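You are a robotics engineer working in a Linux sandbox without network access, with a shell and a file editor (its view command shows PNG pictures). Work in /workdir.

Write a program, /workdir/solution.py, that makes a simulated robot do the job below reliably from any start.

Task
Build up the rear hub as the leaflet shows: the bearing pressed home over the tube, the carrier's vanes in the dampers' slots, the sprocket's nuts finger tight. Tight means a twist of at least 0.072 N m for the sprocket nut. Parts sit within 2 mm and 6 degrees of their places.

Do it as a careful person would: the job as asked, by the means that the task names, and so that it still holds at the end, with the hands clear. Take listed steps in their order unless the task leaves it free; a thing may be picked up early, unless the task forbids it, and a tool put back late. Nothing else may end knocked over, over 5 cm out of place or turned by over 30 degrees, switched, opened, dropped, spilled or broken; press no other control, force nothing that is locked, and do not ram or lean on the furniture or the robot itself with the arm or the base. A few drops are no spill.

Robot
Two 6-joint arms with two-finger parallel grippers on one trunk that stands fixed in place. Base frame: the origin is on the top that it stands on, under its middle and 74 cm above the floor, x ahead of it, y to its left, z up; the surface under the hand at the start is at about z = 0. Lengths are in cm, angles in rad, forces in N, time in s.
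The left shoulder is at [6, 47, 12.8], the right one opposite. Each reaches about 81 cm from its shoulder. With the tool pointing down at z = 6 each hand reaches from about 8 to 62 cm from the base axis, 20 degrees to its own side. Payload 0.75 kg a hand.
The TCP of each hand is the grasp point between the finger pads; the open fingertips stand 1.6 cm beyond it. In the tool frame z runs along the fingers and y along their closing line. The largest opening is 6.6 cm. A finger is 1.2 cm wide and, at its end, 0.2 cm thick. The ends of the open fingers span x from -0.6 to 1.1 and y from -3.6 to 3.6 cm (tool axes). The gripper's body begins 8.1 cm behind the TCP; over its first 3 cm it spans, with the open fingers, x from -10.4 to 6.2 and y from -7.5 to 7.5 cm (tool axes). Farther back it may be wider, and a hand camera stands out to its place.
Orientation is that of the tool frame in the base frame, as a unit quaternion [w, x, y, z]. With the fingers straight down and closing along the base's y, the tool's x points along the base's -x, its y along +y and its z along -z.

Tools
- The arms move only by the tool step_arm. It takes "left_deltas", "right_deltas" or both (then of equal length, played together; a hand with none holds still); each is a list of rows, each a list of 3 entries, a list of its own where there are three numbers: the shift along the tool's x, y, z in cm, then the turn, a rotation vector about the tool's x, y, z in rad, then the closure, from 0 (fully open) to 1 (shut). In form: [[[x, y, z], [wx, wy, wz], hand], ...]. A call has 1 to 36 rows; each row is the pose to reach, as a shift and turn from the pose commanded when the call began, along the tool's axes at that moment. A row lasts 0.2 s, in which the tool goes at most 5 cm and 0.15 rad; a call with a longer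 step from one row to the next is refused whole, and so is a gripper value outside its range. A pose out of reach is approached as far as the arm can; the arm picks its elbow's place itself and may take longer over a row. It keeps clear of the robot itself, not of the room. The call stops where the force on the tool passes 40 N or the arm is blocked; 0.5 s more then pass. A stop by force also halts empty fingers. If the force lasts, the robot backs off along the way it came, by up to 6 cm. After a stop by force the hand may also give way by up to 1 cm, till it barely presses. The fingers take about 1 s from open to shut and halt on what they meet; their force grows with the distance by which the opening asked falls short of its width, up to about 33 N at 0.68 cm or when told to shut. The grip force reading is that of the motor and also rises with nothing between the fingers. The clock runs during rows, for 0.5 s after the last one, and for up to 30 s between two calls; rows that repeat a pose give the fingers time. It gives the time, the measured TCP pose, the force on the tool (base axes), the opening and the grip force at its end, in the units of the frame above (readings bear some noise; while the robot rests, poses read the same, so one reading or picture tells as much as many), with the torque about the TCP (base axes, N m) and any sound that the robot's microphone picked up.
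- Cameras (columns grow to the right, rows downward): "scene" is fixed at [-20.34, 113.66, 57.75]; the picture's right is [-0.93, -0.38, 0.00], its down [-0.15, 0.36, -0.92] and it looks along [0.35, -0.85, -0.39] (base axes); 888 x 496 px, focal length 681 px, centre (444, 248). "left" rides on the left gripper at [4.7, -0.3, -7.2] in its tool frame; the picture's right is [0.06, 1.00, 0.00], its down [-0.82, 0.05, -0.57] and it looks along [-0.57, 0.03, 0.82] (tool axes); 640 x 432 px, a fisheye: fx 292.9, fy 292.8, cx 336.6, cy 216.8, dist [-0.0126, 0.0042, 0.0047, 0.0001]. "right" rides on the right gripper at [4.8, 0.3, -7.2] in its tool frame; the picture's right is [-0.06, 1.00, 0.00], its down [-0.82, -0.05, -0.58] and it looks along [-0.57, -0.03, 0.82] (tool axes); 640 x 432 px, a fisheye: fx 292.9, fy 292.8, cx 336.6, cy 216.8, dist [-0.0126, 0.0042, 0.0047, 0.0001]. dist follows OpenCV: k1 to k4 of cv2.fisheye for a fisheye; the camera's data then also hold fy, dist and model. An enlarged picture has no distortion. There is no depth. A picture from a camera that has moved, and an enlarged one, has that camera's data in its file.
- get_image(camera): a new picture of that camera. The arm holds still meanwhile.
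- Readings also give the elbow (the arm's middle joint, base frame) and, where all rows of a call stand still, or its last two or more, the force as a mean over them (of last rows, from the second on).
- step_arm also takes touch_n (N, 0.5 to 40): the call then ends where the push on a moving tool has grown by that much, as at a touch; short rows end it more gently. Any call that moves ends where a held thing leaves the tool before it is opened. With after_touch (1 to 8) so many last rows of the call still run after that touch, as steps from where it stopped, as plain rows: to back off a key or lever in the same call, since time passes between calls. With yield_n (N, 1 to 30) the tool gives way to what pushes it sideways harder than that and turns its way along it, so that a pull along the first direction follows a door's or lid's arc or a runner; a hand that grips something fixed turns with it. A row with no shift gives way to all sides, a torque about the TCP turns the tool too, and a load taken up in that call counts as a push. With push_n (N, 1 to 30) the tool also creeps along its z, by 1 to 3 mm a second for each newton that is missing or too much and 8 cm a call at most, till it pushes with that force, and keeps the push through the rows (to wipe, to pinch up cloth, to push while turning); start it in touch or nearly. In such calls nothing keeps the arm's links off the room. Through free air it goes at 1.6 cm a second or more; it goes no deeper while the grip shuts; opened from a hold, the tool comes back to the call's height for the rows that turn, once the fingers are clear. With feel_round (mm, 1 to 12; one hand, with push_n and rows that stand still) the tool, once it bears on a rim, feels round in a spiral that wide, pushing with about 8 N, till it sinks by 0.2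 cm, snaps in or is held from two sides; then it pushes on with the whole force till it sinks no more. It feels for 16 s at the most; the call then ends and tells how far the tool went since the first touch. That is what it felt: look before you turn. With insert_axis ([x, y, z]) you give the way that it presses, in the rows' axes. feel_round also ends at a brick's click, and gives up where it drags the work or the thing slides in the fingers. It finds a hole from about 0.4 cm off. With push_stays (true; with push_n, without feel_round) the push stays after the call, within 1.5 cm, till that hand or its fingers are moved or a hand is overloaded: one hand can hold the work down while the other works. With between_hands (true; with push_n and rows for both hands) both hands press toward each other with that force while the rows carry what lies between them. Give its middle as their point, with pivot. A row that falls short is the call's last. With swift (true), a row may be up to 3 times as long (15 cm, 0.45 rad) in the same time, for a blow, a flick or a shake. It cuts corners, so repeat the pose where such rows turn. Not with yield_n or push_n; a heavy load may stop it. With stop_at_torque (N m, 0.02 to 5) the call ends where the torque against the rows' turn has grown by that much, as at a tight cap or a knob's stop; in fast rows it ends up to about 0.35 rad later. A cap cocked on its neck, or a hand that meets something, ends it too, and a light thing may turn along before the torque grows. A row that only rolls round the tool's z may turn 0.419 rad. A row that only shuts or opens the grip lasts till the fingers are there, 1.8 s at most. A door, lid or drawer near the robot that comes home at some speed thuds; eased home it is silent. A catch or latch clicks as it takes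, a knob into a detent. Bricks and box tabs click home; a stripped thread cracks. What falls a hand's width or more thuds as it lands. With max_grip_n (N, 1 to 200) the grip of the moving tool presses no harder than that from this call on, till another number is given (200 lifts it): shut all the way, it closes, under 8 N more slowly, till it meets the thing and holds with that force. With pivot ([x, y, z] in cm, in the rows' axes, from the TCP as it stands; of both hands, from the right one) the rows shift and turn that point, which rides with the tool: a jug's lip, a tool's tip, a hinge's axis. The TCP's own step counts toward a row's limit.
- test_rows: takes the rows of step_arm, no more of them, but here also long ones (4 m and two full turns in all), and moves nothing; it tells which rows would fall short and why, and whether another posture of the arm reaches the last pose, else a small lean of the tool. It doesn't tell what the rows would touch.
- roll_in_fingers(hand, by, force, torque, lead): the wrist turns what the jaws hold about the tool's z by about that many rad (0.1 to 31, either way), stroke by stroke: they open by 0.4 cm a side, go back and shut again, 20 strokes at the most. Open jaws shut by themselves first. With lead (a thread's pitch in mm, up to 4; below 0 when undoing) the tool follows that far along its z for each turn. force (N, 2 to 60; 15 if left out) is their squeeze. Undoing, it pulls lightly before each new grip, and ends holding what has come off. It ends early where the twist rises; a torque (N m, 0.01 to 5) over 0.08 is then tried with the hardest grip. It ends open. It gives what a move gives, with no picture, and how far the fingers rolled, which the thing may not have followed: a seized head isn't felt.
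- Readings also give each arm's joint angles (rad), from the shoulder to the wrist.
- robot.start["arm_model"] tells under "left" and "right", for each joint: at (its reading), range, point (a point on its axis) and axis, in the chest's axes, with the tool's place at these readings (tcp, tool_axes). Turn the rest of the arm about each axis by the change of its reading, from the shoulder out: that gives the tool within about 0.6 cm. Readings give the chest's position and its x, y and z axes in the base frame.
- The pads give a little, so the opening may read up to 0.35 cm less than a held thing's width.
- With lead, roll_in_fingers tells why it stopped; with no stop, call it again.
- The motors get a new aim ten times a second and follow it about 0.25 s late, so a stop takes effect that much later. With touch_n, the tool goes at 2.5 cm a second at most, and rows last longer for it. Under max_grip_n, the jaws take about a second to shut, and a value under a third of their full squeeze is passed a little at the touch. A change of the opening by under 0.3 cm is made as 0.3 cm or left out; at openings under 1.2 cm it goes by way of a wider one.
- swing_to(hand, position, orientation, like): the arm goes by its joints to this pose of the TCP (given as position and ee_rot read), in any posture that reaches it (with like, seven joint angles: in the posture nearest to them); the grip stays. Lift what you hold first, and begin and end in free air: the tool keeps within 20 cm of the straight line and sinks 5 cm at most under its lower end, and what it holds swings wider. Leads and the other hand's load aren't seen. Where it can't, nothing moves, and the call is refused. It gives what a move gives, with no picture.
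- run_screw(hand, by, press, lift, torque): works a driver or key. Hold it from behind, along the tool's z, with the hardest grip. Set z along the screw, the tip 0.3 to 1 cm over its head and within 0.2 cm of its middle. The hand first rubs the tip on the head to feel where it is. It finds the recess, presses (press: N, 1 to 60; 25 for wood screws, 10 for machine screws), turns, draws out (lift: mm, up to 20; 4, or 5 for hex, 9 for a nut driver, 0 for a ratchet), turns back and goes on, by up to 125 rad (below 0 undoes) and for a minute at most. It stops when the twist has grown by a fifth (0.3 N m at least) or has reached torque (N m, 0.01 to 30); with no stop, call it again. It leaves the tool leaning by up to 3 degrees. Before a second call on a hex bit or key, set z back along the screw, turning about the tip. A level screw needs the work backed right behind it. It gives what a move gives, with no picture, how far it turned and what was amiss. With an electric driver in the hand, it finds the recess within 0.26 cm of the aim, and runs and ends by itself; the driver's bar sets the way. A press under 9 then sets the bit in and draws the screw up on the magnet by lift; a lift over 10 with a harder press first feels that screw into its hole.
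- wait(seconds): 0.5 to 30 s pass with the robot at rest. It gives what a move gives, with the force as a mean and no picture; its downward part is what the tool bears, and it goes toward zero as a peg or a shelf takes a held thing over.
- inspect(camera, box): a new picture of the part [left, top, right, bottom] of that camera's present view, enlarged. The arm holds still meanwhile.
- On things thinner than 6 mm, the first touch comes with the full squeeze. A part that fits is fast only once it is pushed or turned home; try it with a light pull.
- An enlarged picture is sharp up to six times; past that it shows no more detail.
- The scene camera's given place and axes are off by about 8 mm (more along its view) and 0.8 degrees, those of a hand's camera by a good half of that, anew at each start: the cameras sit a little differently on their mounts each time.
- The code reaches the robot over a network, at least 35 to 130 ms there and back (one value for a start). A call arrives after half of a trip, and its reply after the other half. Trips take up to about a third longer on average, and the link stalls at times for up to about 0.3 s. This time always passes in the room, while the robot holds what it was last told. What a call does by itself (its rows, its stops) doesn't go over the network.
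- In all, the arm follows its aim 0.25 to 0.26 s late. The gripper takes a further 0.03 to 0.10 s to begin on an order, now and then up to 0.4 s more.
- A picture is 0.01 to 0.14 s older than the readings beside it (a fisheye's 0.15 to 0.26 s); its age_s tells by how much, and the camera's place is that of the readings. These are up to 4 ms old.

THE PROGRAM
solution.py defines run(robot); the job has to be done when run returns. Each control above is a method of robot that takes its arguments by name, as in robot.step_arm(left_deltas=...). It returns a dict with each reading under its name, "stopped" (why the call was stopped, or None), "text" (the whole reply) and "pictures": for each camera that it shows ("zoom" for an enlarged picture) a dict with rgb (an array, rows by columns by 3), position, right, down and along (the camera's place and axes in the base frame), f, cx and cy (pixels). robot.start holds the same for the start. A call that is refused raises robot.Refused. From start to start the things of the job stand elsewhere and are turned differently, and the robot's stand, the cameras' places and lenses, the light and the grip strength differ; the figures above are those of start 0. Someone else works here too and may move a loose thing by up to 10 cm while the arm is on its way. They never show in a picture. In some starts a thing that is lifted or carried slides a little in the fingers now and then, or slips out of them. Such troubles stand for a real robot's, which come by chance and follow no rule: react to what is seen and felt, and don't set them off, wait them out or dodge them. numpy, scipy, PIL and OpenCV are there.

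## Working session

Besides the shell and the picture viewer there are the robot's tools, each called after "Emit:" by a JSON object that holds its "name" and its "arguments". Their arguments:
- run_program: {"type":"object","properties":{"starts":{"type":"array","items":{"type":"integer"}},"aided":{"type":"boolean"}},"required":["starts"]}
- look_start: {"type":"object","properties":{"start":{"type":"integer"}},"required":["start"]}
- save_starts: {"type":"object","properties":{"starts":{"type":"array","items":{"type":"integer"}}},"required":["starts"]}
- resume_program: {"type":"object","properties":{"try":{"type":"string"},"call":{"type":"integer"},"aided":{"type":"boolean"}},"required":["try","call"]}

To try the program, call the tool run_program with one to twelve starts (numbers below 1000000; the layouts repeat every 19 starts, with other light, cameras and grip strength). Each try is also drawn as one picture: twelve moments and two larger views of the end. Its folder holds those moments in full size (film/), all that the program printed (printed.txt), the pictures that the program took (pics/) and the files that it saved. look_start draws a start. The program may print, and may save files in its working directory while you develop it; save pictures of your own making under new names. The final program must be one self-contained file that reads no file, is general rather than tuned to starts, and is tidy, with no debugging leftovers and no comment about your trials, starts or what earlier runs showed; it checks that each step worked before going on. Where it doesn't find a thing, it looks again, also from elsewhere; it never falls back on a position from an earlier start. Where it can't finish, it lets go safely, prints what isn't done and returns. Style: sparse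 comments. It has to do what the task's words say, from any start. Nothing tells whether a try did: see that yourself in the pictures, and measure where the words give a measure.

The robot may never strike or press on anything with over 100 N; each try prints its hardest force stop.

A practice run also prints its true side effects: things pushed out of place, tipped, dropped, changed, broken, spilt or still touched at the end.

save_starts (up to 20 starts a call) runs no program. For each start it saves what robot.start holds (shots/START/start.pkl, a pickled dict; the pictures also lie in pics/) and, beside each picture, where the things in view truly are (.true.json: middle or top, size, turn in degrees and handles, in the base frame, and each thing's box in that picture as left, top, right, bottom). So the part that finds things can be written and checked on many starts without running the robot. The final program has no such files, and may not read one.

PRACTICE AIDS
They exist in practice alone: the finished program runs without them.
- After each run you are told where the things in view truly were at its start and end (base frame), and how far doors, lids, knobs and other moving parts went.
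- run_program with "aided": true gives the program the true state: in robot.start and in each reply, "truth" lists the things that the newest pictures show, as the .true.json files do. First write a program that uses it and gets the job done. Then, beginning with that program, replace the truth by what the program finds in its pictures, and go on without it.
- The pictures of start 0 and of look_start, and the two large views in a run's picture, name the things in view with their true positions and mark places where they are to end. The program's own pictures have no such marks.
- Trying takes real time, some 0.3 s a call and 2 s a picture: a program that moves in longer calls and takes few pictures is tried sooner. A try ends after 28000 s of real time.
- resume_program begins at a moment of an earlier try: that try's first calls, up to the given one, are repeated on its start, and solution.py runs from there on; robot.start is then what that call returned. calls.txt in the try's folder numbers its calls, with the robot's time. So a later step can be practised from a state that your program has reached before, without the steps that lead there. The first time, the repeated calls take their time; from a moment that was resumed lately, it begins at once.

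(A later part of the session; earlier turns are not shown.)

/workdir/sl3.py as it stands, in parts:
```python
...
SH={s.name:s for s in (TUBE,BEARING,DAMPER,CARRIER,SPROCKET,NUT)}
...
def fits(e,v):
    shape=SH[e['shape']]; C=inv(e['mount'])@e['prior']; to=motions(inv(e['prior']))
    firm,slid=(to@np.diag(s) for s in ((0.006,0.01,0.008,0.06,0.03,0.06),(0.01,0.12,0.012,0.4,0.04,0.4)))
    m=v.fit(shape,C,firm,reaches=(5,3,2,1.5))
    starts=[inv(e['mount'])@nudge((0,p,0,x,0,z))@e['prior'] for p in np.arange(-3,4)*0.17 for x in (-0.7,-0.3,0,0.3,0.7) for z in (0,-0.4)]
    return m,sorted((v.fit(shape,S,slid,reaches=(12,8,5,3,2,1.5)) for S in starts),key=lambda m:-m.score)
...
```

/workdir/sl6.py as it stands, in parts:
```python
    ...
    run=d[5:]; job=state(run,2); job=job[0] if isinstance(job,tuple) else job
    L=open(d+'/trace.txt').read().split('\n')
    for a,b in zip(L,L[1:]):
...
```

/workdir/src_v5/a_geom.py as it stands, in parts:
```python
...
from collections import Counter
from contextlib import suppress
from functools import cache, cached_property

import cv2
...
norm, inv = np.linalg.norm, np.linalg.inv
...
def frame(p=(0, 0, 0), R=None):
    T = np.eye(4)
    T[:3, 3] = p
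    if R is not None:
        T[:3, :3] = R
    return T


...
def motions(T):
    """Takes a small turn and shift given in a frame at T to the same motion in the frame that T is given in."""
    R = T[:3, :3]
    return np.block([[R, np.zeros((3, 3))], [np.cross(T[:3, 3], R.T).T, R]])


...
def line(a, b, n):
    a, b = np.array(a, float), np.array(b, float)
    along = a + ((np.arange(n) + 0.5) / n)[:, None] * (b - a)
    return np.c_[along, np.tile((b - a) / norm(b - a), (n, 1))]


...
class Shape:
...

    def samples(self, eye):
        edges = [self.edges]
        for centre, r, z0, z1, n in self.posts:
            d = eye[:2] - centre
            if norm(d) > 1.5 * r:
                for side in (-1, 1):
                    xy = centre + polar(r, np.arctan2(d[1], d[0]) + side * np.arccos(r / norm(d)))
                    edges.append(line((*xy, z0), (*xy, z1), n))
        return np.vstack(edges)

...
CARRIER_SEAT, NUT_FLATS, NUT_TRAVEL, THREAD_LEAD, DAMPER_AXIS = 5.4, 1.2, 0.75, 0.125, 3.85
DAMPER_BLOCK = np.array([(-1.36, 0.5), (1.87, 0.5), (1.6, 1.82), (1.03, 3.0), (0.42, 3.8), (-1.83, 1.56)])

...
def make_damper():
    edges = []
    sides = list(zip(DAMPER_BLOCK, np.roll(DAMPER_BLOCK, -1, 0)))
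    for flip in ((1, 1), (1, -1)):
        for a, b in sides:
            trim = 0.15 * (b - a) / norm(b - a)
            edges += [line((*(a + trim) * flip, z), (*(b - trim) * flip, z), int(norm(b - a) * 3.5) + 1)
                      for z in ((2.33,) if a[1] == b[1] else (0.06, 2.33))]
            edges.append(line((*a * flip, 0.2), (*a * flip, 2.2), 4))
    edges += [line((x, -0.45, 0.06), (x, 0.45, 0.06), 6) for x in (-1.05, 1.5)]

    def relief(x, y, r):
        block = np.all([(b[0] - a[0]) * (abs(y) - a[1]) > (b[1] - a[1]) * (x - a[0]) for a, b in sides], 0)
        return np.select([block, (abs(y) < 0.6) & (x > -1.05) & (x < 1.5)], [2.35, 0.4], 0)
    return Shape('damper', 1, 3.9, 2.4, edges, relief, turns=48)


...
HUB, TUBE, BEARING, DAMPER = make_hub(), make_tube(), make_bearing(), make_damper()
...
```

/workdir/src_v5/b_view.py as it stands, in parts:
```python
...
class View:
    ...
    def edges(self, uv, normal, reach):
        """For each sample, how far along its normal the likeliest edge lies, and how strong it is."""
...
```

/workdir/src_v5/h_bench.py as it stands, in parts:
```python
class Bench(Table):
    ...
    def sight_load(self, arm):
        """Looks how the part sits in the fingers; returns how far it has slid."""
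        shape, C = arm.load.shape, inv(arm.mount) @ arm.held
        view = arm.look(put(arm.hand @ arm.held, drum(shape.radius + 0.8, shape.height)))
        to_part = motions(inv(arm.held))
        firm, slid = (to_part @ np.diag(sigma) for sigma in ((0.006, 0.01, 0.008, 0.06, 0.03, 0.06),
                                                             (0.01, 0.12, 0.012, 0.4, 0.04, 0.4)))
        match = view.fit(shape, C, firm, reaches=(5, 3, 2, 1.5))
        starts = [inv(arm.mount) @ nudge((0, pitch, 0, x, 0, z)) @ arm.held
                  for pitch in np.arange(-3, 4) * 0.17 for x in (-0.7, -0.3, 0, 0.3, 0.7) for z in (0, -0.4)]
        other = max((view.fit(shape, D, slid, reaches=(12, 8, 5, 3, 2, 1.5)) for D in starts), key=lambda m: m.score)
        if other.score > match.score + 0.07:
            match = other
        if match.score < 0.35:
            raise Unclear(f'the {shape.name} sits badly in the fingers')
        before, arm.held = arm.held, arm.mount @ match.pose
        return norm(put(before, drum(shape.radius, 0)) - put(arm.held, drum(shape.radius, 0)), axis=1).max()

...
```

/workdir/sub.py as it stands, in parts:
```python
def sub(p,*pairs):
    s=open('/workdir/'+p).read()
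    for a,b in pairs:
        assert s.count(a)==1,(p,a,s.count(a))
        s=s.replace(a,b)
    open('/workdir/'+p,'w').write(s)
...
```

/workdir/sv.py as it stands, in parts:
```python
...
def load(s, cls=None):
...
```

```bash
cd /workdir && cat sub.py && python3 - <<'EOF'
from sub import *
sub('src/a_geom.py',
("[(-1.36, 0.5), (1.87, 0.5), (1.6, 1.82), (1.03, 3.0), (0.42, 3.8), (-1.83, 1.56)]","[(-1.34, 0.5), (1.835, 0.5), (1.61, 1.8), (0.98, 3.09), (0.43, 3.775), (-1.8, 1.545)]"),
("((2.33,) if a[1] == b[1] else (0.06, 2.33))","((2.28,) if a[1] == b[1] else (0.03, 2.28))"),
("line((x, -0.45, 0.06), (x, 0.45, 0.06), 6) for x in (-1.05, 1.5)","line((x, -0.45, 0.03), (x, 0.45, 0.03), 6) for x in (-1.03, 1.47)"),
("from contextlib import suppress\n","from contextlib import suppress\nfrom copy import copy\n"),
("    def samples(self, eye):","""    def squeezed(self, axis, share):
        shape = copy(self)
        shape.edges = self.edges - share * np.outer((self.edges[:, :3] - self.middle) @ axis, np.r_[axis, 0, 0, 0])
        return shape

    def samples(self, eye):"""))
sub('src/h_bench.py',
("""        shape, C = arm.load.shape, inv(arm.mount) @ arm.held
""","""        shape, C = arm.load.shape, inv(arm.mount) @ arm.held
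        if shape is DAMPER:
            shape = shape.squeezed(arm.held[1, :3], 0.04)
"""))
sub('sl3.py',("shape=SH[e['shape']]; C=inv(e['mount'])@e['prior']; to=motions(inv(e['prior']))",
"shape=SH[e['shape']]\n    if shape is DAMPER:\n        shape=shape.squeezed(e['prior'][1,:3],.04); e=dict(e,prior=frame((-.02,0,.15))@e['first'])\n    C=inv(e['mount'])@e['prior']; to=motions(inv(e['prior']))"))
EOF
time python3 sl3.py damper | awk '{print}' | cut -c1-150
```

```text
def sub(p,*pairs):
    s=open('/workdir/'+p).read()
    for a,b in pairs:
        assert s.count(a)==1,(p,a,s.count(a))
        s=s.replace(a,b)
    open('/workdir/'+p,'w').write(s)
def between(p,a,b):
    s=open('/workdir/'+p).read(); i=s.index(a); return s[i:s.index(b,i)]
6 229 226 w2.96 firm 0.78 n82 [  0.3   0.3  -0.4 | -0.02 -0.01  0.24] slid 0.79 n82 [  0.5   0.3  -0.3 | -0.02 -0.01  0.24] 
7 229 236 w2.96 firm 0.77 n82 [  0.3   0.3  -0.4 | -0.02 -0.01  0.24] slid 0.77 n82 [  0.4   0.3  -0.4 | -0.02 -0.01  0.24] 
8 229 254 w2.99 firm 0.73 n109 [  0.2   0.5   0.4 | -0.05  0.02  0.23] slid 0.75 n109 [ -0.6   0.1   0.4 | -0.07  0.03  0.27] 
9 229 259 w2.99 firm 0.75 n109 [  0.3   0.5   0.4 | -0.05  0.02  0.23] slid 0.76 n109 [  0.4   0.5   0.4 | -0.05  0.02  0.23] 
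10 229 282 w2.96 firm 0.69 n104 [  0.3   0.5   0.0 | -0.02 -0.02  0.11] slid 0.71 n102 [  0.7   0.3   0.4 |  0.00 -0.01  0.07] 
11 229 287 w2.96 firm 0.69 n104 [  0.0   0.7  -0.0 | -0.02 -0.02  0.12] slid 0.71 n104 [  0.2   0.8  -0.0 | -0.02 -0.02  0.11] 
12 229 310 w2.99 firm 0.71 n104 [  0.3   0.1  -0.6 | -0.01 -0.01  0.15] slid 0.72 n103 [  0.5   0.1  -0.6 | -0.01 -0.01  0.15] 
13 229 317 w2.99 firm 0.71 n104 [  0.3   0.0  -0.4 | -0.01 -0.01  0.13] slid 0.73 n103 [  0.6  -0.0  -0.3 | -0.00 -0.01  0.13] 
28 231 121 w2.95 firm 0.71 n82 [  0.1   0.5  -1.2 | -0.04 -0.01  0.20] slid 0.72 n82 [ -0.0   0.5  -1.3 | -0.04 -0.01  0.20] 
33 231 226 w2.95 firm 0.67 n81 [  0.0   0.3  -0.1 | -0.02 -0.01  0.21] slid 0.67 n82 [  0.2   0.5  -0.1 | -0.02 -0.01  0.22] 
34 231 232 w2.95 firm 0.68 n82 [  0.0   0.4  -0.1 | -0.02 -0.01  0.21] slid 0.68 n82 [  0.0   0.5  -0.1 | -0.02 -0.01  0.22] 
35 231 251 w2.95 firm 0.68 n112 [ -0.2  -0.3  -0.5 | -0.02  0.04  0.16] slid 0.69 n111 [ -0.2  -0.3  -0.5 | -0.02  0.04  0.17] 
36 231 256 w2.95 firm 0.71 n111 [ -0.3  -0.4  -0.5 | -0.02  0.04  0.17] slid 0.71 n111 [ -0.4  -0.5  -0.5 | -0.02  0.04  0.18] 
37 231 275 w2.95 firm 0.47 n112 [ -0.0  -0.3  -0.3 | -0.02 -0.01  0.07] slid 0.69 n112 [ -0.9   0.3  -1.1 | -0.09  0.02  0.18] <<
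38 231 281 w2.95 firm 0.37 n112 [  0.1  -0.2  -0.4 | -0.02 -0.01  0.05] slid 0.60 n111 [ -1.0   0.6  -0.9 | -0.10  0.03  0.13] <<
39 231 301 w2.95 firm 0.62 n81 [  0.7   2.4  -0.6 | -0.06  0.02  0.32] slid 0.66 n81 [  0.9   2.6  -0.6 | -0.07  0.03  0.33] 
40 231 306 w2.95 firm 0.63 n81 [  0.7   2.4  -0.7 | -0.06  0.03  0.32] slid 0.65 n81 [  0.8   2.5  -0.7 | -0.07  0.03  0.34] 
53 233 126 w2.99 firm 0.73 n109 [ -0.0   0.8   0.3 |  0.03  0.02  0.11] slid 0.76 n110 [  0.2   1.0   0.4 |  0.03  0.02  0.10] 
59 233 280 w2.99 firm 0.67 n109 [  0.1   0.8  -0.6 | -0.06  0.01  0.29] slid 0.68 n109 [  0.1   0.8  -0.5 | -0.06  0.01  0.30] 
60 233 287 w2.99 firm 0.70 n109 [  0.2   0.7  -0.6 | -0.06  0.02  0.29] slid 0.70 n109 [  0.3   0.8  -0.6 | -0.06  0.02  0.30] 
61 233 292 w2.99 firm 0.70 n109 [  0.1   0.8  -0.6 | -0.06  0.01  0.29] slid 0.70 n109 [  0.2   0.8  -0.6 | -0.06  0.02  0.29] 
62 233 310 w2.98 firm 0.66 n82 [  0.3  -0.0  -1.0 | -0.05 -0.01  0.15] slid 0.67 n82 [  0.6   0.0  -1.0 | -0.04 -0.01  0.15] 
63 233 318 w2.98 firm 0.68 n84 [  0.3  -0.0  -1.1 | -0.04 -0.01  0.15] slid 0.69 n83 [  0.5  -0.0  -1.1 | -0.04 -0.01  0.15] 
64 233 327 w2.98 firm 0.69 n84 [  0.3  -0.0  -1.1 | -0.04 -0.01  0.15] slid 0.70 n84 [  0.4   0.0  -1.1 | -0.04 -0.01  0.15] 
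65 233 361 w3.07 firm 0.37 n95 [  0.1   0.4  -0.1 |  0.01  0.04  0.00] slid 0.63 n95 [  0.7   0.6  -0.3 |  0.16  0.09 -0.25] <<
66 233 384 w2.98 firm 0.82 n83 [ -0.2   0.1   0.1 |  0.05  0.02  0.19] slid 0.84 n83 [ -0.6   0.3   0.0 |  0.05  0.02  0.19] 
67 233 390 w2.98 firm 0.82 n83 [  0.2  -0.1   0.2 |  0.04  0.01  0.20] slid 0.82 n83 [  0.2  -0.1   0.2 |  0.04  0.01  0.20] 
68 233 411 w2.99 firm 0.66 n83 [  0.2  -0.2   0.0 | -0.05 -0.01  0.18] slid 0.67 n83 [  0.4  -0.2   0.1 | -0.05 -0.01  0.18] 
69 233 421 w2.99 firm 0.70 n83 [  0.3  -0.1   0.0 | -0.05 -0.00  0.18] slid 0.71 n83 [  0.5  -0.1   0.1 | -0.05 -0.00  0.18] 
70 233 453 w2.99 firm 0.66 n105 [  0.1   0.5  -0.2 | -0.08 -0.01  0.12] slid 0.67 n102 [  1.1   0.6   0.1 | -0.11 -0.00  0.15] 
71 233 463 w2.99 firm 0.64 n105 [ -0.2   0.4  -0.3 | -0.07 -0.00  0.12] slid 0.65 n101 [  1.1  -0.2  -0.1 | -0.10  0.00  0.17] 
72 233 472 w2.99 firm 0.64 n109 [ -0.2   0.5  -0.3 | -0.07 -0.00  0.11] slid 0.65 n101 [  1.2  -0.2  -0.1 | -0.10  0.01  0.17] 
92 235 195 w2.98 firm 0.75 n100 [ -0.0   0.7   0.2 |  0.00 -0.01  0.13] slid 0.75 n100 [  0.0   0.8   0.2 |  0.00 -0.01  0.13] 
93 235 201 w2.98 firm 0.73 n101 [ -0.1   0.9   0.3 | -0.00 -0.02  0.14] slid 0.73 n101 [ -0.2   0.9   0.3 |  0.00 -0.01  0.13] 
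94 235 206 w2.98 firm 0.69 n101 [ -0.1   0.9   0.3 | -0.00 -0.02  0.14] slid 0.70 n101 [ -0.2   1.0   0.3 | -0.00 -0.01  0.14] 
95 235 215 w2.98 firm 0.73 n101 [  0.0   0.7   0.2 |  0.00 -0.01  0.14] slid 0.73 n92 [  0.4  -1.8   0.5 |  0.07 -0.05  0.06] 
96 235 233 w2.98 firm 0.68 n99 [  0.3   0.4   0.1 |  0.04 -0.01  0.11] slid 0.70 n99 [  0.7   0.6   0.1 |  0.04 -0.01  0.11] 
97 235 238 w2.98 firm 0.63 n99 [  0.3   0.3   0.2 |  0.04 -0.01  0.11] slid 0.64 n99 [  0.6   0.5   0.2 |  0.04 -0.01  0.10] 
98 235 264 w2.98 firm 0.76 n83 [ -0.0  -0.0  -0.6 |  0.00  0.01  0.18] slid 0.77 n83 [ -0.1  -0.0  -0.7 |  0.00  0.01  0.18] 
99 235 274 w2.98 firm 0.75 n83 [ -0.1   0.0  -0.6 |  0.01  0.01  0.18] slid 0.76 n83 [ -0.1   0.1  -0.6 |  0.01  0.01  0.18] 
100 235 297 w2.98 firm 0.59 n111 [ -0.5  -0.4   1.2 | -0.04  0.03  0.22] slid 0.62 n111 [ -0.6   0.7   1.5 | -0.05  0.01  0.24] 
101 235 305 w2.98 firm 0.54 n111 [ -0.4  -0.3   1.3 | -0.04  0.03  0.21] slid 0.57 n111 [ -0.6  -0.2   1.3 | -0.04  0.03  0.21] 
120 236 197 w2.97 firm 0.63 n109 [  0.0   0.6  -0.2 |  0.01  0.01  0.10] slid 0.64 n109 [  0.0   0.7  -0.2 |  0.01  0.01  0.09] 
121 236 207 w2.97 firm 0.66 n109 [  0.1   0.5  -0.2 |  0.01  0.01  0.09] slid 0.66 n109 [  0.2   0.6  -0.2 |  0.01  0.01  0.09] 
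122 236 229 w2.97 firm 0.73 n101 [ -0.1   0.8   0.9 |  0.00 -0.01  0.10] slid 0.76 n92 [  0.4  -1.6   1.3 |  0.08 -0.03  0.02] 
123 236 236 w2.97 firm 0.56 n101 [ -0.1   0.3   0.7 | -0.06  0.02  0.18] slid 0.67 n89 [  0.7  -1.6   1.3 |  0.09 -0.02  0.02] <<
124 236 245 w2.97 firm 0.70 n101 [ -0.0   0.8   1.0 |  0.00 -0.01  0.10] slid 0.75 n88 [  0.8  -1.7   1.4 |  0.09 -0.02  0.02] 
125 236 263 w2.97 firm 0.73 n86 [ -0.2   0.2   0.5 |  0.01  0.02  0.16] slid 0.73 n86 [ -0.2   0.3   0.5 |  0.01  0.02  0.15] 
126 236 268 w2.97 firm 0.77 n86 [ -0.1   0.2   0.5 |  0.00  0.02  0.16] slid 0.78 n86 [ -0.1   0.2   0.6 |  0.00  0.02  0.16] 
127 236 291 w3.04 firm 0.62 n91 [ -0.1  -0.5  -0.4 | -0.01 -0.08  0.23] slid 0.63 n91 [ -0.4  -0.6  -0.6 | -0.02 -0.08  0.24] 
128 236 297 w3.04 firm 0.67 n91 [ -0.0  -0.1  -0.3 | -0.01 -0.09  0.23] slid 0.68 n91 [ -0.2  -0.2  -0.5 | -0.02 -0.09  0.24] 
129 236 303 w3.04 firm 0.71 n91 [ -0.1  -0.0  -0.3 | -0.02 -0.09  0.23] slid 0.72 n91 [ -0.3  -0.1  -0.5 | -0.03 -0.09  0.25] 
146 237 168 w2.95 firm 0.70 n108 [ -0.4  -0.4   0.1 | -0.03 -0.01  0.17] slid 0.71 n108 [ -0.6  -0.5   0.0 | -0.03 -0.01  0.18] 
147 237 173 w2.95 firm 0.73 n108 [ -0.4  -0.4   0.1 | -0.03 -0.01  0.18] slid 0.74 n108 [ -0.7  -0.6  -0.0 | -0.03 -0.02  0.18] 
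148 237 195 w2.95 firm 0.83 n84 [  0.2  -0.1  -0.4 | -0.06  0.01  0.16] slid 0.83 n84 [  0.3  -0.1  -0.4 | -0.06  0.01  0.17] 
149 237 204 w2.95 firm 0.86 n83 [  0.1  -0.1  -0.4 | -0.05  0.01  0.17] slid 0.87 n83 [  0.2  -0.1  -0.4 | -0.06  0.01  0.17] 
150 237 225 w2.95 firm 0.64 n110 [  0.3   0.9   0.1 | -0.03  0.01  0.08] slid 0.65 n110 [  0.6   1.1   0.0 | -0.03  0.01  0.07] 
151 237 235 w2.95 firm 0.64 n110 [  0.5   1.2  -0.1 | -0.04  0.01  0.07] slid 0.65 n110 [  0.6   1.5  -0.1 | -0.04  0.01  0.06] 
152 237 261 w2.95 firm 0.27 n80 [  0.1  -0.7  -0.0 |  0.10  0.02  0.24] slid 0.73 n79 [ -0.0   1.4  -0.0 |  0.14  0.01  0.39] <<
153 237 268 w2.95 firm 0.27 n80 [  0.1  -1.2   0.1 |  0.07  0.01  0.23] slid 0.76 n79 [ -0.1   1.5   0.0 |  0.13  0.01  0.40] <<
154 237 273 w2.95 firm 0.29 n80 [  0.1  -1.1   0.0 |  0.08  0.01  0.23] slid 0.74 n79 [ -0.1   1.6   0.1 |  0.13  0.01  0.40] <<
169 238 106 w2.97 firm 0.84 n86 [ -0.4   0.5   0.2 | -0.03  0.01  0.19] slid 0.85 n86 [ -0.5   0.5   0.2 | -0.03  0.01  0.19] 
174 238 214 w2.97 firm 0.69 n81 [  0.1   0.4   0.2 | -0.03 -0.01  0.15] slid 0.71 n82 [  0.2   0.5   0.3 | -0.03 -0.01  0.15] 
175 238 221 w2.97 firm 0.69 n82 [  0.1   0.4   0.2 | -0.03 -0.01  0.15] slid 0.69 n82 [  0.2   0.5   0.3 | -0.03 -0.01  0.15] 
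176 238 230 w2.97 firm 0.66 n83 [  0.1   0.5   0.2 | -0.03 -0.01  0.15] slid 0.68 n83 [  0.3   0.6   0.3 | -0.03 -0.01  0.15] 
177 238 263 w3.06 firm 0.24 n105 [  0.3   1.3  -1.5 | -0.04  0.06  0.15] slid 0.49 n106 [  0.3   5.9  -2.6 |  0.15  0.09 -0.10] <<
178 238 283 w2.97 firm 0.86 n86 [ -0.4   0.2   0.6 | -0.04  0.01  0.22] slid 0.87 n86 [ -0.6   0.3   0.6 | -0.03  0.01  0.22] 
179 238 293 w2.97 firm 0.82 n85 [ -0.2   0.3   0.6 | -0.04  0.02  0.23] slid 0.82 n85 [ -0.3   0.3   0.6 | -0.05  0.02  0.24] 
180 238 311 w2.97 firm 0.75 n100 [  0.6  -0.3   0.2 |  0.02 -0.02  0.16] slid 0.77 n100 [  0.9  -0.2   0.2 |  0.02 -0.01  0.16] 
181 238 316 w2.97 firm 0.75 n103 [ -0.1   0.9   0.5 | -0.00 -0.01  0.16] slid 0.75 n103 [ -0.1   0.9   0.5 | -0.00 -0.01  0.16] 
182 238 323 w2.97 firm 0.75 n100 [  0.2   0.3   0.3 |  0.01 -0.02  0.16] slid 0.75 n101 [  0.3   0.4   0.4 |  0.01 -0.02  0.16] 
183 238 343 w2.97 firm 0.72 n85 [  0.2   0.2  -0.1 | -0.05 -0.01  0.19] slid 0.73 n85 [  0.3   0.2  -0.0 | -0.05 -0.01  0.19] 
184 238 350 w2.97 firm 0.68 n85 [  0.1   0.0  -0.2 | -0.05 -0.01  0.18] slid 0.69 n85 [  0.0   0.0  -0.2 | -0.05 -0.01  0.18] 
185 238 369 w2.97 firm 0.60 n110 [  0.1   0.6   0.3 | -0.03  0.00  0.12] slid 0.63 n110 [ -0.1  -0.4  -0.1 | -0.01  0.02  0.08] 
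186 238 376 w2.97 firm 0.55 n110 [  0.2   0.8   0.5 | -0.04  0.01  0.11] slid 0.61 n110 [ -0.3  -0.2  -0.1 | -0.01  0.03  0.06] 
187 238 382 w2.97 firm 0.55 n109 [ -0.2  -0.2   0.1 | -0.03  0.02  0.15] slid 0.65 n110 [ -0.4  -0.2  -0.1 | -0.01  0.03  0.06] <<
188 238 388 w2.97 firm 0.62 n110 [ -0.1  -0.3  -0.0 | -0.01  0.03  0.08] slid 0.62 n111 [ -0.3  -0.2   0.0 | -0.02  0.04  0.07] 
189 238 422 w3.06 firm 0.56 n102 [  0.1  -0.3   1.3 |  0.03 -0.07  0.12] slid 0.59 n103 [  0.3  -0.2   1.4 |  0.03 -0.08  0.10] 
190 238 442 w2.97 firm 0.58 n111 [ -0.2   0.2   0.0 | -0.00  0.02  0.20] slid 0.65 n110 [  0.1  -0.1  -0.5 |  0.04  0.02  0.11] 
191 238 451 w2.97 firm 0.55 n110 [ -0.1   0.1  -0.3 |  0.02  0.02  0.16] slid 0.64 n111 [ -0.2   0.1  -0.4 |  0.04  0.03  0.07] <<
210 239 204 w2.98 firm 0.69 n109 [ -0.2  -0.0  -0.0 | -0.03  0.02  0.20] slid 0.69 n109 [ -0.3  -0.0  -0.1 | -0.03  0.02  0.21] 
211 239 211 w2.98 firm 0.66 n109 [ -0.2  -0.1  -0.1 | -0.03  0.02  0.20] slid 0.67 n109 [ -0.4  -0.1  -0.1 | -0.03  0.02  0.21] 
212 239 215 w2.98 firm 0.72 n109 [ -0.2  -0.1   0.0 | -0.03  0.03  0.21] slid 0.74 n109 [  0.0  -0.7  -0.5 |  0.00  0.03  0.15] 
213 239 235 w2.96 firm 0.73 n82 [ -0.1  -0.1   0.1 | -0.03 -0.01  0.19] slid 0.74 n81 [ -0.2  -0.1   0.0 | -0.03 -0.01  0.20] 
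214 239 243 w2.96 firm 0.76 n82 [ -0.1  -0.1  -0.0 | -0.03 -0.00  0.19] slid 0.76 n82 [ -0.2  -0.1  -0.0 | -0.03 -0.00  0.19] 
215 239 264 w2.96 firm 0.78 n87 [  0.0   0.1   1.4 | -0.00  0.03  0.19] slid 0.79 n87 [  0.2   0.2   1.4 | -0.01  0.03  0.20] 
216 239 274 w2.96 firm 0.83 n87 [  0.0   0.2   1.4 |  0.00  0.03  0.19] slid 0.84 n87 [  0.2   0.3   1.4 | -0.00  0.03  0.20] 
217 239 296 w2.98 firm 0.66 n102 [  0.2  -0.8   0.2 | -0.03 -0.02  0.18] slid 0.74 n96 [  1.0  -2.4  -0.1 | -0.02 -0.03  0.21] <<
218 239 301 w2.98 firm 0.75 n104 [  0.2   0.1  -0.3 | -0.08 -0.01  0.27] slid 0.75 n104 [  0.2   0.1  -0.4 | -0.08 -0.02  0.28] 
219 239 306 w2.98 firm 0.73 n102 [  0.4   0.1  -0.3 | -0.07 -0.01  0.27] slid 0.74 n102 [  0.7   0.1  -0.3 | -0.08 -0.01  0.28] 
237 240 175 w2.99 firm 0.64 n85 [  0.2   0.4   0.2 | -0.06 -0.01  0.22] slid 0.67 n84 [  0.4   0.6   0.3 | -0.06 -0.02  0.23] 
240 240 239 w2.99 firm 0.65 n85 [ -0.0   0.4  -0.3 | -0.03 -0.01  0.23] slid 0.66 n85 [ -0.1   0.4  -0.3 | -0.03 -0.01  0.23] 
241 240 249 w2.99 firm 0.67 n85 [  0.0   0.6  -0.3 | -0.03 -0.02  0.23] slid 0.67 n85 [ -0.0   0.7  -0.3 | -0.03 -0.02  0.24] 
242 240 271 w2.99 firm 0.71 n112 [ -0.2   0.7   0.1 |  0.05  0.03  0.13] slid 0.71 n112 [ -0.3   0.9  -0.0 |  0.05  0.02  0.12] 
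243 240 277 w2.99 firm 0.71 n112 [ -0.2   0.6  -0.0 |  0.05  0.02  0.12] slid 0.71 n112 [ -0.4   0.8  -0.1 |  0.05  0.01  0.11] 
244 240 296 w2.99 firm 0.57 n87 [  0.0  -0.2   0.2 |  0.03 -0.01  0.14] slid 0.69 n87 [  0.3  -1.5   0.8 |  0.09 -0.04  0.05] <<
245 240 301 w2.99 firm 0.62 n85 [  0.0  -1.4   0.2 |  0.02  0.00  0.13] slid 0.71 n87 [  0.4  -1.7   0.8 |  0.09 -0.04  0.06] <<
246 240 306 w2.99 firm 0.58 n86 [ -0.0  -0.9   0.2 |  0.02 -0.01  0.14] slid 0.69 n87 [  0.3  -1.6   0.8 |  0.09 -0.04  0.06] <<
247 240 325 w2.99 firm 0.81 n85 [ -0.1   0.3  -0.2 | -0.02  0.01  0.18] slid 0.81 n85 [ -0.1   0.4  -0.2 | -0.02  0.01  0.18] 
248 240 332 w2.99 firm 0.79 n85 [  0.0   0.3  -0.1 | -0.02  0.01  0.18] slid 0.79 n85 [  0.1   0.3  -0.1 | -0.03  0.01  0.18] 
266 242 186 w2.97 firm 0.61 n108 [ -0.3   0.1   0.0 |  0.03  0.02  0.14] slid 0.62 n108 [ -0.6   0.2  -0.1 |  0.02  0.01  0.13] 
267 242 194 w2.97 firm 0.63 n108 [ -0.4   0.0  -0.1 |  0.02  0.02  0.14] slid 0.65 n108 [ -0.7   0.1  -0.2 |  0.02  0.01  0.13] 
268 242 213 w2.97 firm 0.64 n102 [ -0.2  -0.2   0.6 |  0.02  0.01  0.08] slid 0.77 n85 [  0.5  -2.0   1.4 |  0.04 -0.02  0.07] <<
269 242 223 w2.97 firm 0.66 n102 [ -0.2   0.0   0.7 |  0.02  0.00  0.08] slid 0.75 n86 [  0.6  -2.1   1.4 |  0.04 -0.02  0.07] <<
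270 242 242 w2.97 firm 0.64 n83 [ -0.1   0.2   0.2 |  0.03 -0.00  0.16] slid 0.65 n83 [ -0.2   0.2   0.2 |  0.03 -0.00  0.16] 
271 242 248 w2.97 firm 0.63 n85 [ -0.0  -0.7   0.6 |  0.01 -0.03  0.12] slid 0.64 n83 [  0.2   0.6   0.4 |  0.03 -0.00  0.18] 
272 242 274 w2.97 firm 0.52 n86 [ -0.2   0.2   0.0 | -0.15 -0.02  0.23] slid 0.72 n87 [ -1.1   0.2   0.9 | -0.10  0.01  0.05] <<
273 242 283 w2.97 firm 0.71 n87 [ -0.3   0.3   0.8 | -0.11  0.01  0.08] slid 0.76 n87 [ -0.3   0.4   0.9 | -0.11  0.01  0.07] 
295 243 190 w2.95 firm 0.78 n84 [  0.3   0.2  -0.6 | -0.03 -0.01  0.19] slid 0.79 n84 [  0.4   0.2  -0.6 | -0.02 -0.01  0.19] 
296 243 200 w2.95 firm 0.74 n84 [  0.2   0.2  -0.6 | -0.03 -0.01  0.19] slid 0.75 n84 [  0.3   0.2  -0.6 | -0.03 -0.01  0.19] 
297 243 219 w2.97 firm 0.71 n108 [ -0.3   0.1   0.2 | -0.01  0.03  0.13] slid 0.76 n106 [ -0.8   0.2   0.1 | -0.00  0.02  0.12] 
298 243 225 w2.97 firm 0.69 n111 [ -0.1   0.5  -0.0 | -0.01  0.03  0.13] slid 0.71 n111 [ -0.1   0.6  -0.1 | -0.01  0.03  0.12] 
299 243 245 w2.95 firm 0.84 n85 [ -0.3  -0.4   1.5 | -0.00  0.02  0.21] slid 0.86 n85 [ -0.5  -0.4   1.6 | -0.00  0.01  0.21] 
300 243 254 w2.95 firm 0.84 n85 [ -0.3  -0.3   1.5 | -0.00  0.02  0.21] slid 0.85 n85 [ -0.4  -0.4   1.6 | -0.00  0.02  0.20] 
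301 243 273 w2.95 firm 0.60 n84 [ -0.3   3.7  -0.8 |  0.17 -0.01  0.11] slid 0.65 n84 [  0.0   4.2  -0.8 |  0.18 -0.01  0.11] 
302 243 283 w2.95 firm 0.64 n84 [ -0.3   3.8  -0.8 |  0.17 -0.01  0.11] slid 0.67 n84 [  0.1   4.2  -0.8 |  0.17 -0.01  0.12] 
303 243 316 w2.97 firm 0.68 n88 [ -0.3   1.3  -0.0 | -0.03  0.02  0.05] slid 0.70 n89 [ -0.1   2.4  -0.2 | -0.02  0.01 -0.00] 
304 243 335 w2.98 firm 0.57 n111 [ -0.1   0.9   1.0 | -0.00  0.02  0.09] slid 0.62 n104 [ -0.8  -0.8   0.8 |  0.04  0.03  0.03] 
305 243 341 w2.98 firm 0.59 n111 [  0.0   1.0   1.0 | -0.01  0.03  0.10] slid 0.64 n102 [ -0.9  -0.7   0.8 |  0.04  0.03  0.03] 
325 246 232 w2.97 firm 0.68 n80 [ -0.0  -0.2   1.0 | -0.00 -0.01  0.14] slid 0.69 n80 [  0.2  -0.2   1.1 |  0.00 -0.01  0.13] 
326 246 238 w2.97 firm 0.72 n80 [ -0.1  -0.1   0.9 | -0.00 -0.01  0.14] slid 0.73 n80 [ -0.2  -0.2   0.9 | -0.00 -0.01  0.14] 
327 246 247 w2.97 firm 0.69 n80 [ -0.0   0.0   0.9 | -0.00 -0.01  0.14] slid 0.70 n80 [  0.2   0.1   0.9 |  0.00 -0.01  0.14] 
328 246 266 w2.97 firm 0.70 n110 [  0.4   0.2  -1.0 |  0.02  0.00  0.07] slid 0.71 n110 [  0.7   0.3  -1.0 |  0.02  0.00  0.07] 
329 246 272 w2.97 firm 0.63 n110 [  0.4   0.2  -1.0 |  0.02 -0.00  0.07] slid 0.65 n110 [  0.7   0.3  -1.0 |  0.03 -0.00  0.06] 
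330 246 279 w2.97 firm 0.62 n110 [  0.4   0.1  -1.0 |  0.02  0.00  0.07] slid 0.65 n110 [ -0.0  -0.2  -0.9 | -0.01  0.04  0.13] 
331 246 299 w2.97 firm 0.65 n86 [  0.2   3.1   0.1 |  0.14  0.02  0.11] slid 0.68 n84 [  0.0   3.9   0.2 |  0.14  0.02  0.14] 
332 246 307 w2.97 firm 0.64 n86 [  0.1   2.9   0.1 |  0.14  0.02  0.09] slid 0.65 n86 [  0.0   3.1   0.1 |  0.14  0.02  0.09] 
333 246 313 w2.97 firm 0.67 n86 [  0.1   2.9   0.1 |  0.14  0.02  0.09] slid 0.67 n86 [  0.0   3.1   0.1 |  0.14  0.02  0.09] 
334 246 339 w2.97 firm 0.62 n110 [ -0.5   0.3  -0.6 | -0.01  0.02  0.22] slid 0.64 n109 [ -0.7   0.3  -0.6 | -0.01  0.02  0.23] 
335 246 346 w2.97 firm 0.54 n109 [ -0.4   0.5  -0.2 | -0.01  0.04  0.18] slid 0.61 n109 [ -0.3  -0.1  -0.4 | -0.01  0.04  0.26] <<
336 246 350 w2.97 firm 0.54 n110 [ -0.5   0.4  -0.4 | -0.01  0.03  0.19] slid 0.60 n110 [ -0.5   0.1  -0.5 | -0.01  0.03  0.25] 
real	1m4.279s
user	1m3.395s
sys	0m0.255s
```

```bash
cd /workdir; (for s in nut tube; do echo $s; python3 sl3.py $s > tmp/sl_$s.txt; done) & (for s in bearing carrier sprocket; do python3 sl3.py $s > tmp/sl_$s.txt; done); wait; for s in nut tube bearing carrier sprocket; do echo $s $(wc -l < tmp/sl_$s.txt) $(awk '{s+=$6} END {print s/NR}' tmp/sl_$s.txt); awk '/<</ || $6<0.45' tmp/sl_$s.txt; done
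```

```text
nut
tube
nut 118 0.582797
138 236 530 w1.22 firm 0.07 n77 [ -0.1   0.2  -0.1 | -0.00 -0.01  0.03] slid 0.61 n78 [ -0.2   0.3   0.1 | -0.03 -0.01 -0.27] <<
202 238 740 w1.21 firm 0.17 n71 [  0.0   0.2   0.4 |  0.03  0.00 -0.11] slid 0.78 n68 [  0.2   0.3   0.5 |  0.02 -0.00  0.17] <<
282 242 518 w1.22 firm 0.06 n78 [ -0.1   0.1  -0.1 |  0.00  0.02 -0.04] slid 0.54 n78 [  0.2   1.6  -0.1 | -0.09  0.01 -0.12] <<
285 242 597 w1.38 firm 0.11 n98 [ -0.0   0.5   0.1 | -0.00 -0.01 -0.06] slid 0.34 n88 [ -0.2   1.4   0.1 | -0.18  0.00  0.13] <<
286 242 599 w1.38 firm 0.09 n93 [ -0.1  -0.3   0.2 | -0.00 -0.01  0.01] slid 0.31 n88 [ -0.5   1.0   0.1 | -0.18 -0.00  0.13] <<
287 242 601 w1.22 firm 0.35 n79 [ -0.2   0.4   0.5 | -0.03 -0.00 -0.12] slid 0.69 n79 [ -0.1   1.2   1.4 | -0.14  0.01  0.04] <<
tube 26 0.675769
116 236 127 w1.55 firm 0.37 n80 [ -0.4   0.8  -0.0 | -0.01  0.00  0.01] slid 0.76 n82 [  0.1  -0.5   0.0 | -0.05 -0.02 -0.12] <<
142 237 99 w1.55 firm 0.37 n81 [ -0.6   0.6   0.0 | -0.03 -0.02  0.05] slid 0.80 n81 [ -0.6  -1.0  -0.0 | -0.06 -0.02 -0.09] <<
170 238 143 w1.56 firm 0.34 n81 [  0.4   0.8   0.0 |  0.03 -0.01 -0.01] slid 0.78 n82 [ -0.1  -0.8  -0.0 | -0.03  0.01 -0.07] <<
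206 239 145 w1.59 firm 0.36 n85 [  0.3  -0.1  -0.0 | -0.04  0.03  0.01] slid 0.77 n86 [  0.4  -0.3  -0.0 | -0.02  0.02 -0.09] <<
291 243 118 w1.53 firm 0.37 n78 [ -0.3   1.0   0.0 | -0.03 -0.01 -0.02] slid 0.81 n81 [  0.0  -0.4   0.0 | -0.07 -0.02 -0.12] <<
321 246 164 w1.54 firm 0.33 n82 [  0.6   0.8  -0.0 | -0.04  0.00  0.07] slid 0.77 n83 [  0.3  -0.5   0.0 | -0.07  0.02 -0.05] <<
bearing 25 0.6704
carrier 25 0.7452
sprocket 25 0.7468
276 242 335 w1.17 firm 0.39 n243 [  0.1   0.0  -0.3 |  0.03 -0.03 -0.05] slid 0.76 n247 [ -4.3  -0.5  -0.5 |  0.02 -0.06 -0.11] <<
```

```bash
cd /workdir && awk '$1>=585 && $1<=650' runs/035_start242/trace.txt | cut -c1-190; grep -B8 -A10 -E "slipped off|left the tool" runs/035_start233/trace.txt runs/035_start235/trace.txt | cut -d/ -f2,3 | sed 's/trace.txt//; s/035_start//' | cut -c1-170 | tail -90
```

```text
 590    lower left -0.02 push 1.6
 594    grasped w 1.38 push -1.0 [0.00 0.00 0.00 deg | 0.00 0.13 0.15]
 597 !! HITCH the nut sits badly in the fingers
 597    lane (array([23.546, -2.03 ]), array([23.546, -2.03 ])) []
 599 !! HITCH the nut sits badly in the fingers
 599    lane (array([23.546, -2.03 ]), array([23.546, -2.03 ])) []
 599  SET DOWN nut
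 601    held 0.09/0.69 slid 0.17 [-1.23 -0.11 1.45 deg | -0.00 -0.01 0.19] w 1.22 true d(0.2 0.3) z[2.4, 3.5] yaw 1 tilt 1
 607    lower left 0.39 push 11.1
 607    let go (36.10 -13.93 0.08 | -43.5 tilt 0.4) hand tilt 2
 609  GRASP nut right (36.10 -13.93 0.00 | -43.5 tilt 0.0) span 45 cost 0.0 q5 0.0 w 1.20/2.8 tilt 0
 611    match r nut 0.72 n127 [0.49 0.04 -0.40 deg | 0.01 0.03 0.01] true d(0.2 0.3) z[0.0, 1.1] yaw 1 tilt 0
 619    lower left -0.09 push 1.0
 620    grasped w 1.22 push 5.1 [0.00 0.00 0.00 deg | -0.00 -0.14 0.12]
 623    held 0.07/0.52 slid 0.06 [-0.39 0.17 0.00 deg | -0.01 -0.16 0.17] w 1.22 true d(0.2 0.3) z[13.0, 14.1] yaw 0 tilt 0
 624    match r sprocket 0.67 n273 [-0.01 0.05 0.85 deg | 0.00 -0.05 -0.01] true d(0.1 0.3) z[7.7, 8.3] yaw 0 tilt 0
 633    held 0.13/0.71 slid 0.00 [-0.48 0.20 -0.07 deg | -0.00 -0.16 0.17] w 1.22 true d(0.1 0.3) z[9.8, 10.9] yaw 0 tilt 0
 635    lower left 0.79 push 10.4
 636    feel z 9.40 : it sank and bears again, or is held from two sides; the commanded pose is now t
 636    let go (27.56 -4.04 9.14 | -40.3 tilt 0.2) hand tilt 1
 638    lane (array([23.527, -1.982]), array([23.527, -1.982])) []
 640    match r sprocket 0.77 n186 [-0.15 -0.15 -0.07 deg | 0.11 0.10 0.01] true d(0.1 0.3) z[7.7, 8.3] yaw 1 tilt 0
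 641    match r nut 0.29 n122 [-0.11 0.01 1.18 deg | -0.09 0.00 -0.43] true d(0.3 0.2) z[9.0, 10.1] yaw -1 tilt 0
 641    match r nut 0.69 n122 [0.01 0.16 0.46 deg | 0.03 0.10 0.03] true d(0.1 0.2) z[9.0, 10.1] yaw 0 tilt 0
 641    match r nut 0.71 n122 [0.23 -0.14 0.42 deg | 0.05 0.10 0.06] true d(0.1 0.2) z[9.0, 10.1] yaw 0 tilt 0
 641    match r nut 0.71 n122 [0.23 -0.16 0.41 deg | 0.05 0.11 0.07] true d(0.1 0.2) z[9.0, 10.1] yaw 0 tilt 0
233/- 906    roll 5.24 q5 2.84 z 9.06 Mz 0.04 w 1.20 [0.5, -0.5, 0.0] 
233/- 910    roll 5.24 q5 2.84 z 8.87 Mz 0.08 w 1.20 [-0.7, 1.0, 0.1] 
233/- 911    roll 0.07 q5 2.92 z 8.87 Mz 0.00 w 1.20 [1.7, -1.2, 0.1] 
233/- 912    roll 0.07 q5 2.98 z 8.85 Mz 0.02 w 1.20 [0.8, -2.2, 0.3] 
233/- 913    roll 0.07 q5 3.05 z 8.83 Mz 0.00 w 1.20 [1.4, -1.3, 0.2] 
233/- 914    roll 0.07 q5 3.05 z 8.84 Mz 0.01 w 1.20 [-0.1, 2.6, -0.6] 
233/- 918    roll 5.02 q5 -1.19 z 9.00 Mz -0.01 w 0.00 [-1.2, 1.4, -0.9]  the torque grew by the amount as
233/- 919    roll 0.07 q5 -1.14 z 9.00 Mz 0.02 w 0.00 [-0.5, 0.0, 1.3] 
233/: 919 !! HITCH the fingers have slipped off the nut
233/- 921    lane (array([21.817, -0.399]), array([21.817, -0.399])) []
233/- 923    match l sprocket 0.67 n311 [0.12 0.44 -2.50 deg | 0.19 -0.53 0.00] true d(0.6 -0.1) z[7.7, 8.3] yaw -0 tilt 0
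233/- 924    match l nut 0.62 n114 [0.36 -0.26 -13.20 deg | 0.03 -0.05 -0.67] true d(0.6 -0.1) z[8.3, 9.3] yaw 0 tilt 0
233/- 924    match l nut 0.63 n114 [-0.04 -0.34 46.86 deg | 0.03 -0.05 -0.67] true d(0.6 -0.1) z[8.3, 9.3] yaw 0 tilt 0
233/- 924    match l nut 0.62 n116 [-0.05 -0.38 46.86 deg | 0.03 -0.05 -0.66] true d(0.6 -0.1) z[8.3, 9.3] yaw 0 tilt 0
233/- 924    match l nut 0.61 n116 [-0.00 -0.46 46.87 deg | 0.04 -0.04 -0.64] true d(0.6 -0.1) z[8.3, 9.3] yaw 0 tilt 0
233/- 934    lower left 0.03 push 1.1
233/- 935    bear 0 z 8.96 [0.5, -2.6, 0.8] snap 
233/- 937    roll 5.24 q5 -2.21 z 8.95 Mz -0.16 w 1.20 [1.3, -1.6, 1.9]  the torque grew by the amount as
233/- 938    roll 0.07 q5 -2.17 z 8.95 Mz 0.15 w 1.20 [0.5, 0.7, -0.3] 
233/- 939    roll 0.07 q5 -2.10 z 8.95 Mz 0.10 w 1.18 [-0.3, -1.3, 0.1] 
233/: 940 !! HITCH stopped in row 3 (left hand): the held thing left the tool; the commanded pose is now the measured one
233/- 942    lane (array([22.316, -0.664]), array([22.316, -0.664])) []
233/- 944    match l sprocket 0.74 n252 [-0.00 0.62 0.89 deg | 0.15 0.11 -0.02] true d(0.6 -0.1) z[7.7, 8.3] yaw 0 tilt 0
233/- 945    match l nut 0.69 n118 [-0.23 -0.29 45.86 deg | -0.03 -0.03 -0.02] true d(0.7 -0.1) z[8.3, 9.3] yaw 1 tilt 0
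233/- 945    match l nut 0.69 n118 [-0.21 -0.38 45.87 deg | -0.03 -0.02 -0.00] true d(0.7 -0.0) z[8.3, 9.3] yaw 1 tilt 0
233/- 945    match l nut 0.66 n118 [0.08 -0.43 -14.13 deg | -0.02 -0.02 0.01] true d(0.7 -0.0) z[8.3, 9.3] yaw 1 tilt 0
233/- 945    match l nut 0.65 n117 [0.12 -0.44 -14.12 deg | -0.02 -0.01 0.03] true d(0.7 -0.0) z[8.3, 9.3] yaw 0 tilt 0
233/- 954    lower left 0.03 push 0.2
233/- 955    bear 0 z 9.10 [-1.0, 2.6, -0.9] snap 
233/- 957    roll 5.24 q5 -2.24 z 9.11 Mz -0.24 w 1.20 [0.7, -2.4, 3.0]  the torque grew by the amount as
233/- 958    roll 0.07 q5 -2.20 z 9.11 Mz 0.07 w 1.20 [0.4, -1.0, 0.0] 
--
235/- 414    roll 5.23 q5 2.84 z 9.42 Mz 0.01 w 1.22 [0.3, -0.1, 0.8] 
235/- 418    roll 5.24 q5 2.84 z 9.44 Mz -0.01 w 1.22 [0.0, 0.8, 0.8] 
235/- 422    roll 5.24 q5 2.84 z 9.23 Mz 0.06 w 1.22 [2.5, -2.6, 0.2] 
235/- 426    roll 5.24 q5 2.84 z 9.14 Mz 0.01 w 1.22 [-0.3, 2.3, 0.4] 
235/- 430    roll 5.24 q5 2.84 z 9.04 Mz 0.02 w 1.22 [2.3, -4.2, 1.4] 
235/- 434    roll 5.24 q5 2.84 z 8.96 Mz 0.04 w 1.22 [1.0, -1.1, 0.2] 
235/- 438    roll 5.24 q5 -0.99 z 8.88 Mz -0.09 w 1.22 [-0.4, 2.0, 0.3]  the torque grew by the amount as
235/- 439    roll 0.07 q5 -0.94 z 8.88 Mz 0.14 w 1.18 [-1.5, 2.2, 0.4] 
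235/: 440 !! HITCH stopped in row 3 (left hand): the held thing left the tool; the commanded pose is now the measured one
235/- 442    lane (array([19.907, -0.284]), array([21.,  0.])) []
235/- 444    match l sprocket 0.73 n293 [-0.13 0.06 -1.93 deg | 0.17 -0.48 0.01] true d(-0.1 -0.1) z[7.7, 8.3] yaw 1 tilt 0
235/- 445    match l nut 0.64 n122 [-0.01 0.16 -32.00 deg | -0.03 0.03 -0.66] true d(-0.1 -0.1) z[8.3, 9.3] yaw 0 tilt 0
235/- 445    match l nut 0.65 n120 [0.14 0.09 -32.03 deg | -0.02 0.04 -0.64] true d(-0.1 -0.1) z[8.3, 9.3] yaw 0 tilt 0
235/- 445    match l nut 0.66 n122 [0.10 -0.17 28.02 deg | -0.02 0.04 -0.63] true d(-0.1 -0.1) z[8.3, 9.3] yaw 0 tilt 0
235/- 445    match l nut 0.62 n122 [0.26 -0.01 -32.09 deg | -0.01 0.05 -0.61] true d(-0.1 -0.1) z[8.3, 9.3] yaw 0 tilt 0
235/- 450    lower left -0.04 push 1.3
235/- 451    bear 0 z 9.01 [-0.8, 3.3, 0.5] snap 
235/- 453    roll 5.24 q5 -2.00 z 9.00 Mz -0.26 w 1.22 [0.5, -2.2, 4.2]  the torque grew by the amount as
235/- 454    roll 0.07 q5 -1.97 z 9.01 Mz 0.00 w 1.22 [0.4, -0.9, -0.1] 
```

```bash
cd /workdir && cat runs/03[45]*/trace.txt | awk '/ GRASP /{s=$3; for(i=1;i<=NF;i++) if($i=="w") w=$(i+1)} /grasped/{print s, w, $4}' | sort | uniq -c | awk '{k=$2" "$3; a[k]=a[k]" "$4"x"$1} END {for (k in a) print k, a[k]}' | sort; grep -h -B4 "w 1.38" runs/035_start242/trace.txt | head -5 | cut -c1-170
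```

```text
bearing 3.55/5.2  3.50x2 3.51x1 3.52x4 3.53x3 3.54x1 3.55x1 3.56x2 3.57x3 3.58x3 3.59x6 3.60x1
carrier 3.47/5.0  3.45x4 3.46x4 3.56x14 3.57x11 3.58x5
damper 2.98/4.4  2.97x1
damper 2.98/4.8  2.95x10 2.96x8 2.97x38 2.98x19 2.99x17 3.00x1
damper 3.05/3.8  3.04x1 3.06x3 3.07x1
hub 4.70/6.4  4.61x4 4.62x3 4.64x1 4.77x4 4.78x10 4.79x4
nut 1.20/2.8  1.19x3 1.20x12 1.21x33 1.22x50 1.23x7 1.38x1
sprocket 1.12/2.0  1.15x7 1.16x9 1.17x4
tube 1.55/3.4  1.52x1 1.53x1 1.54x8 1.55x5 1.56x4 1.57x3 1.58x3 1.59x2
 582 STEP 13 fit_nut [4] t 949
 582  GRASP nut right (40.03 -3.19 0.00 | 28.6 tilt 0.0) span 55 cost 0.0 q5 -2.2 w 1.20/2.8 tilt 0
 584    match r nut 0.69 n129 [0.38 0.41 -2.15 deg | -0.07 -0.13 0.06] true d(0.2 0.3) z[0.0, 1.1] yaw 1 tilt 0
 590    lower left -0.02 push 1.6
 594    grasped w 1.38 push -1.0 [0.00 0.00 0.00 deg | 0.00 0.13 0.15]
```

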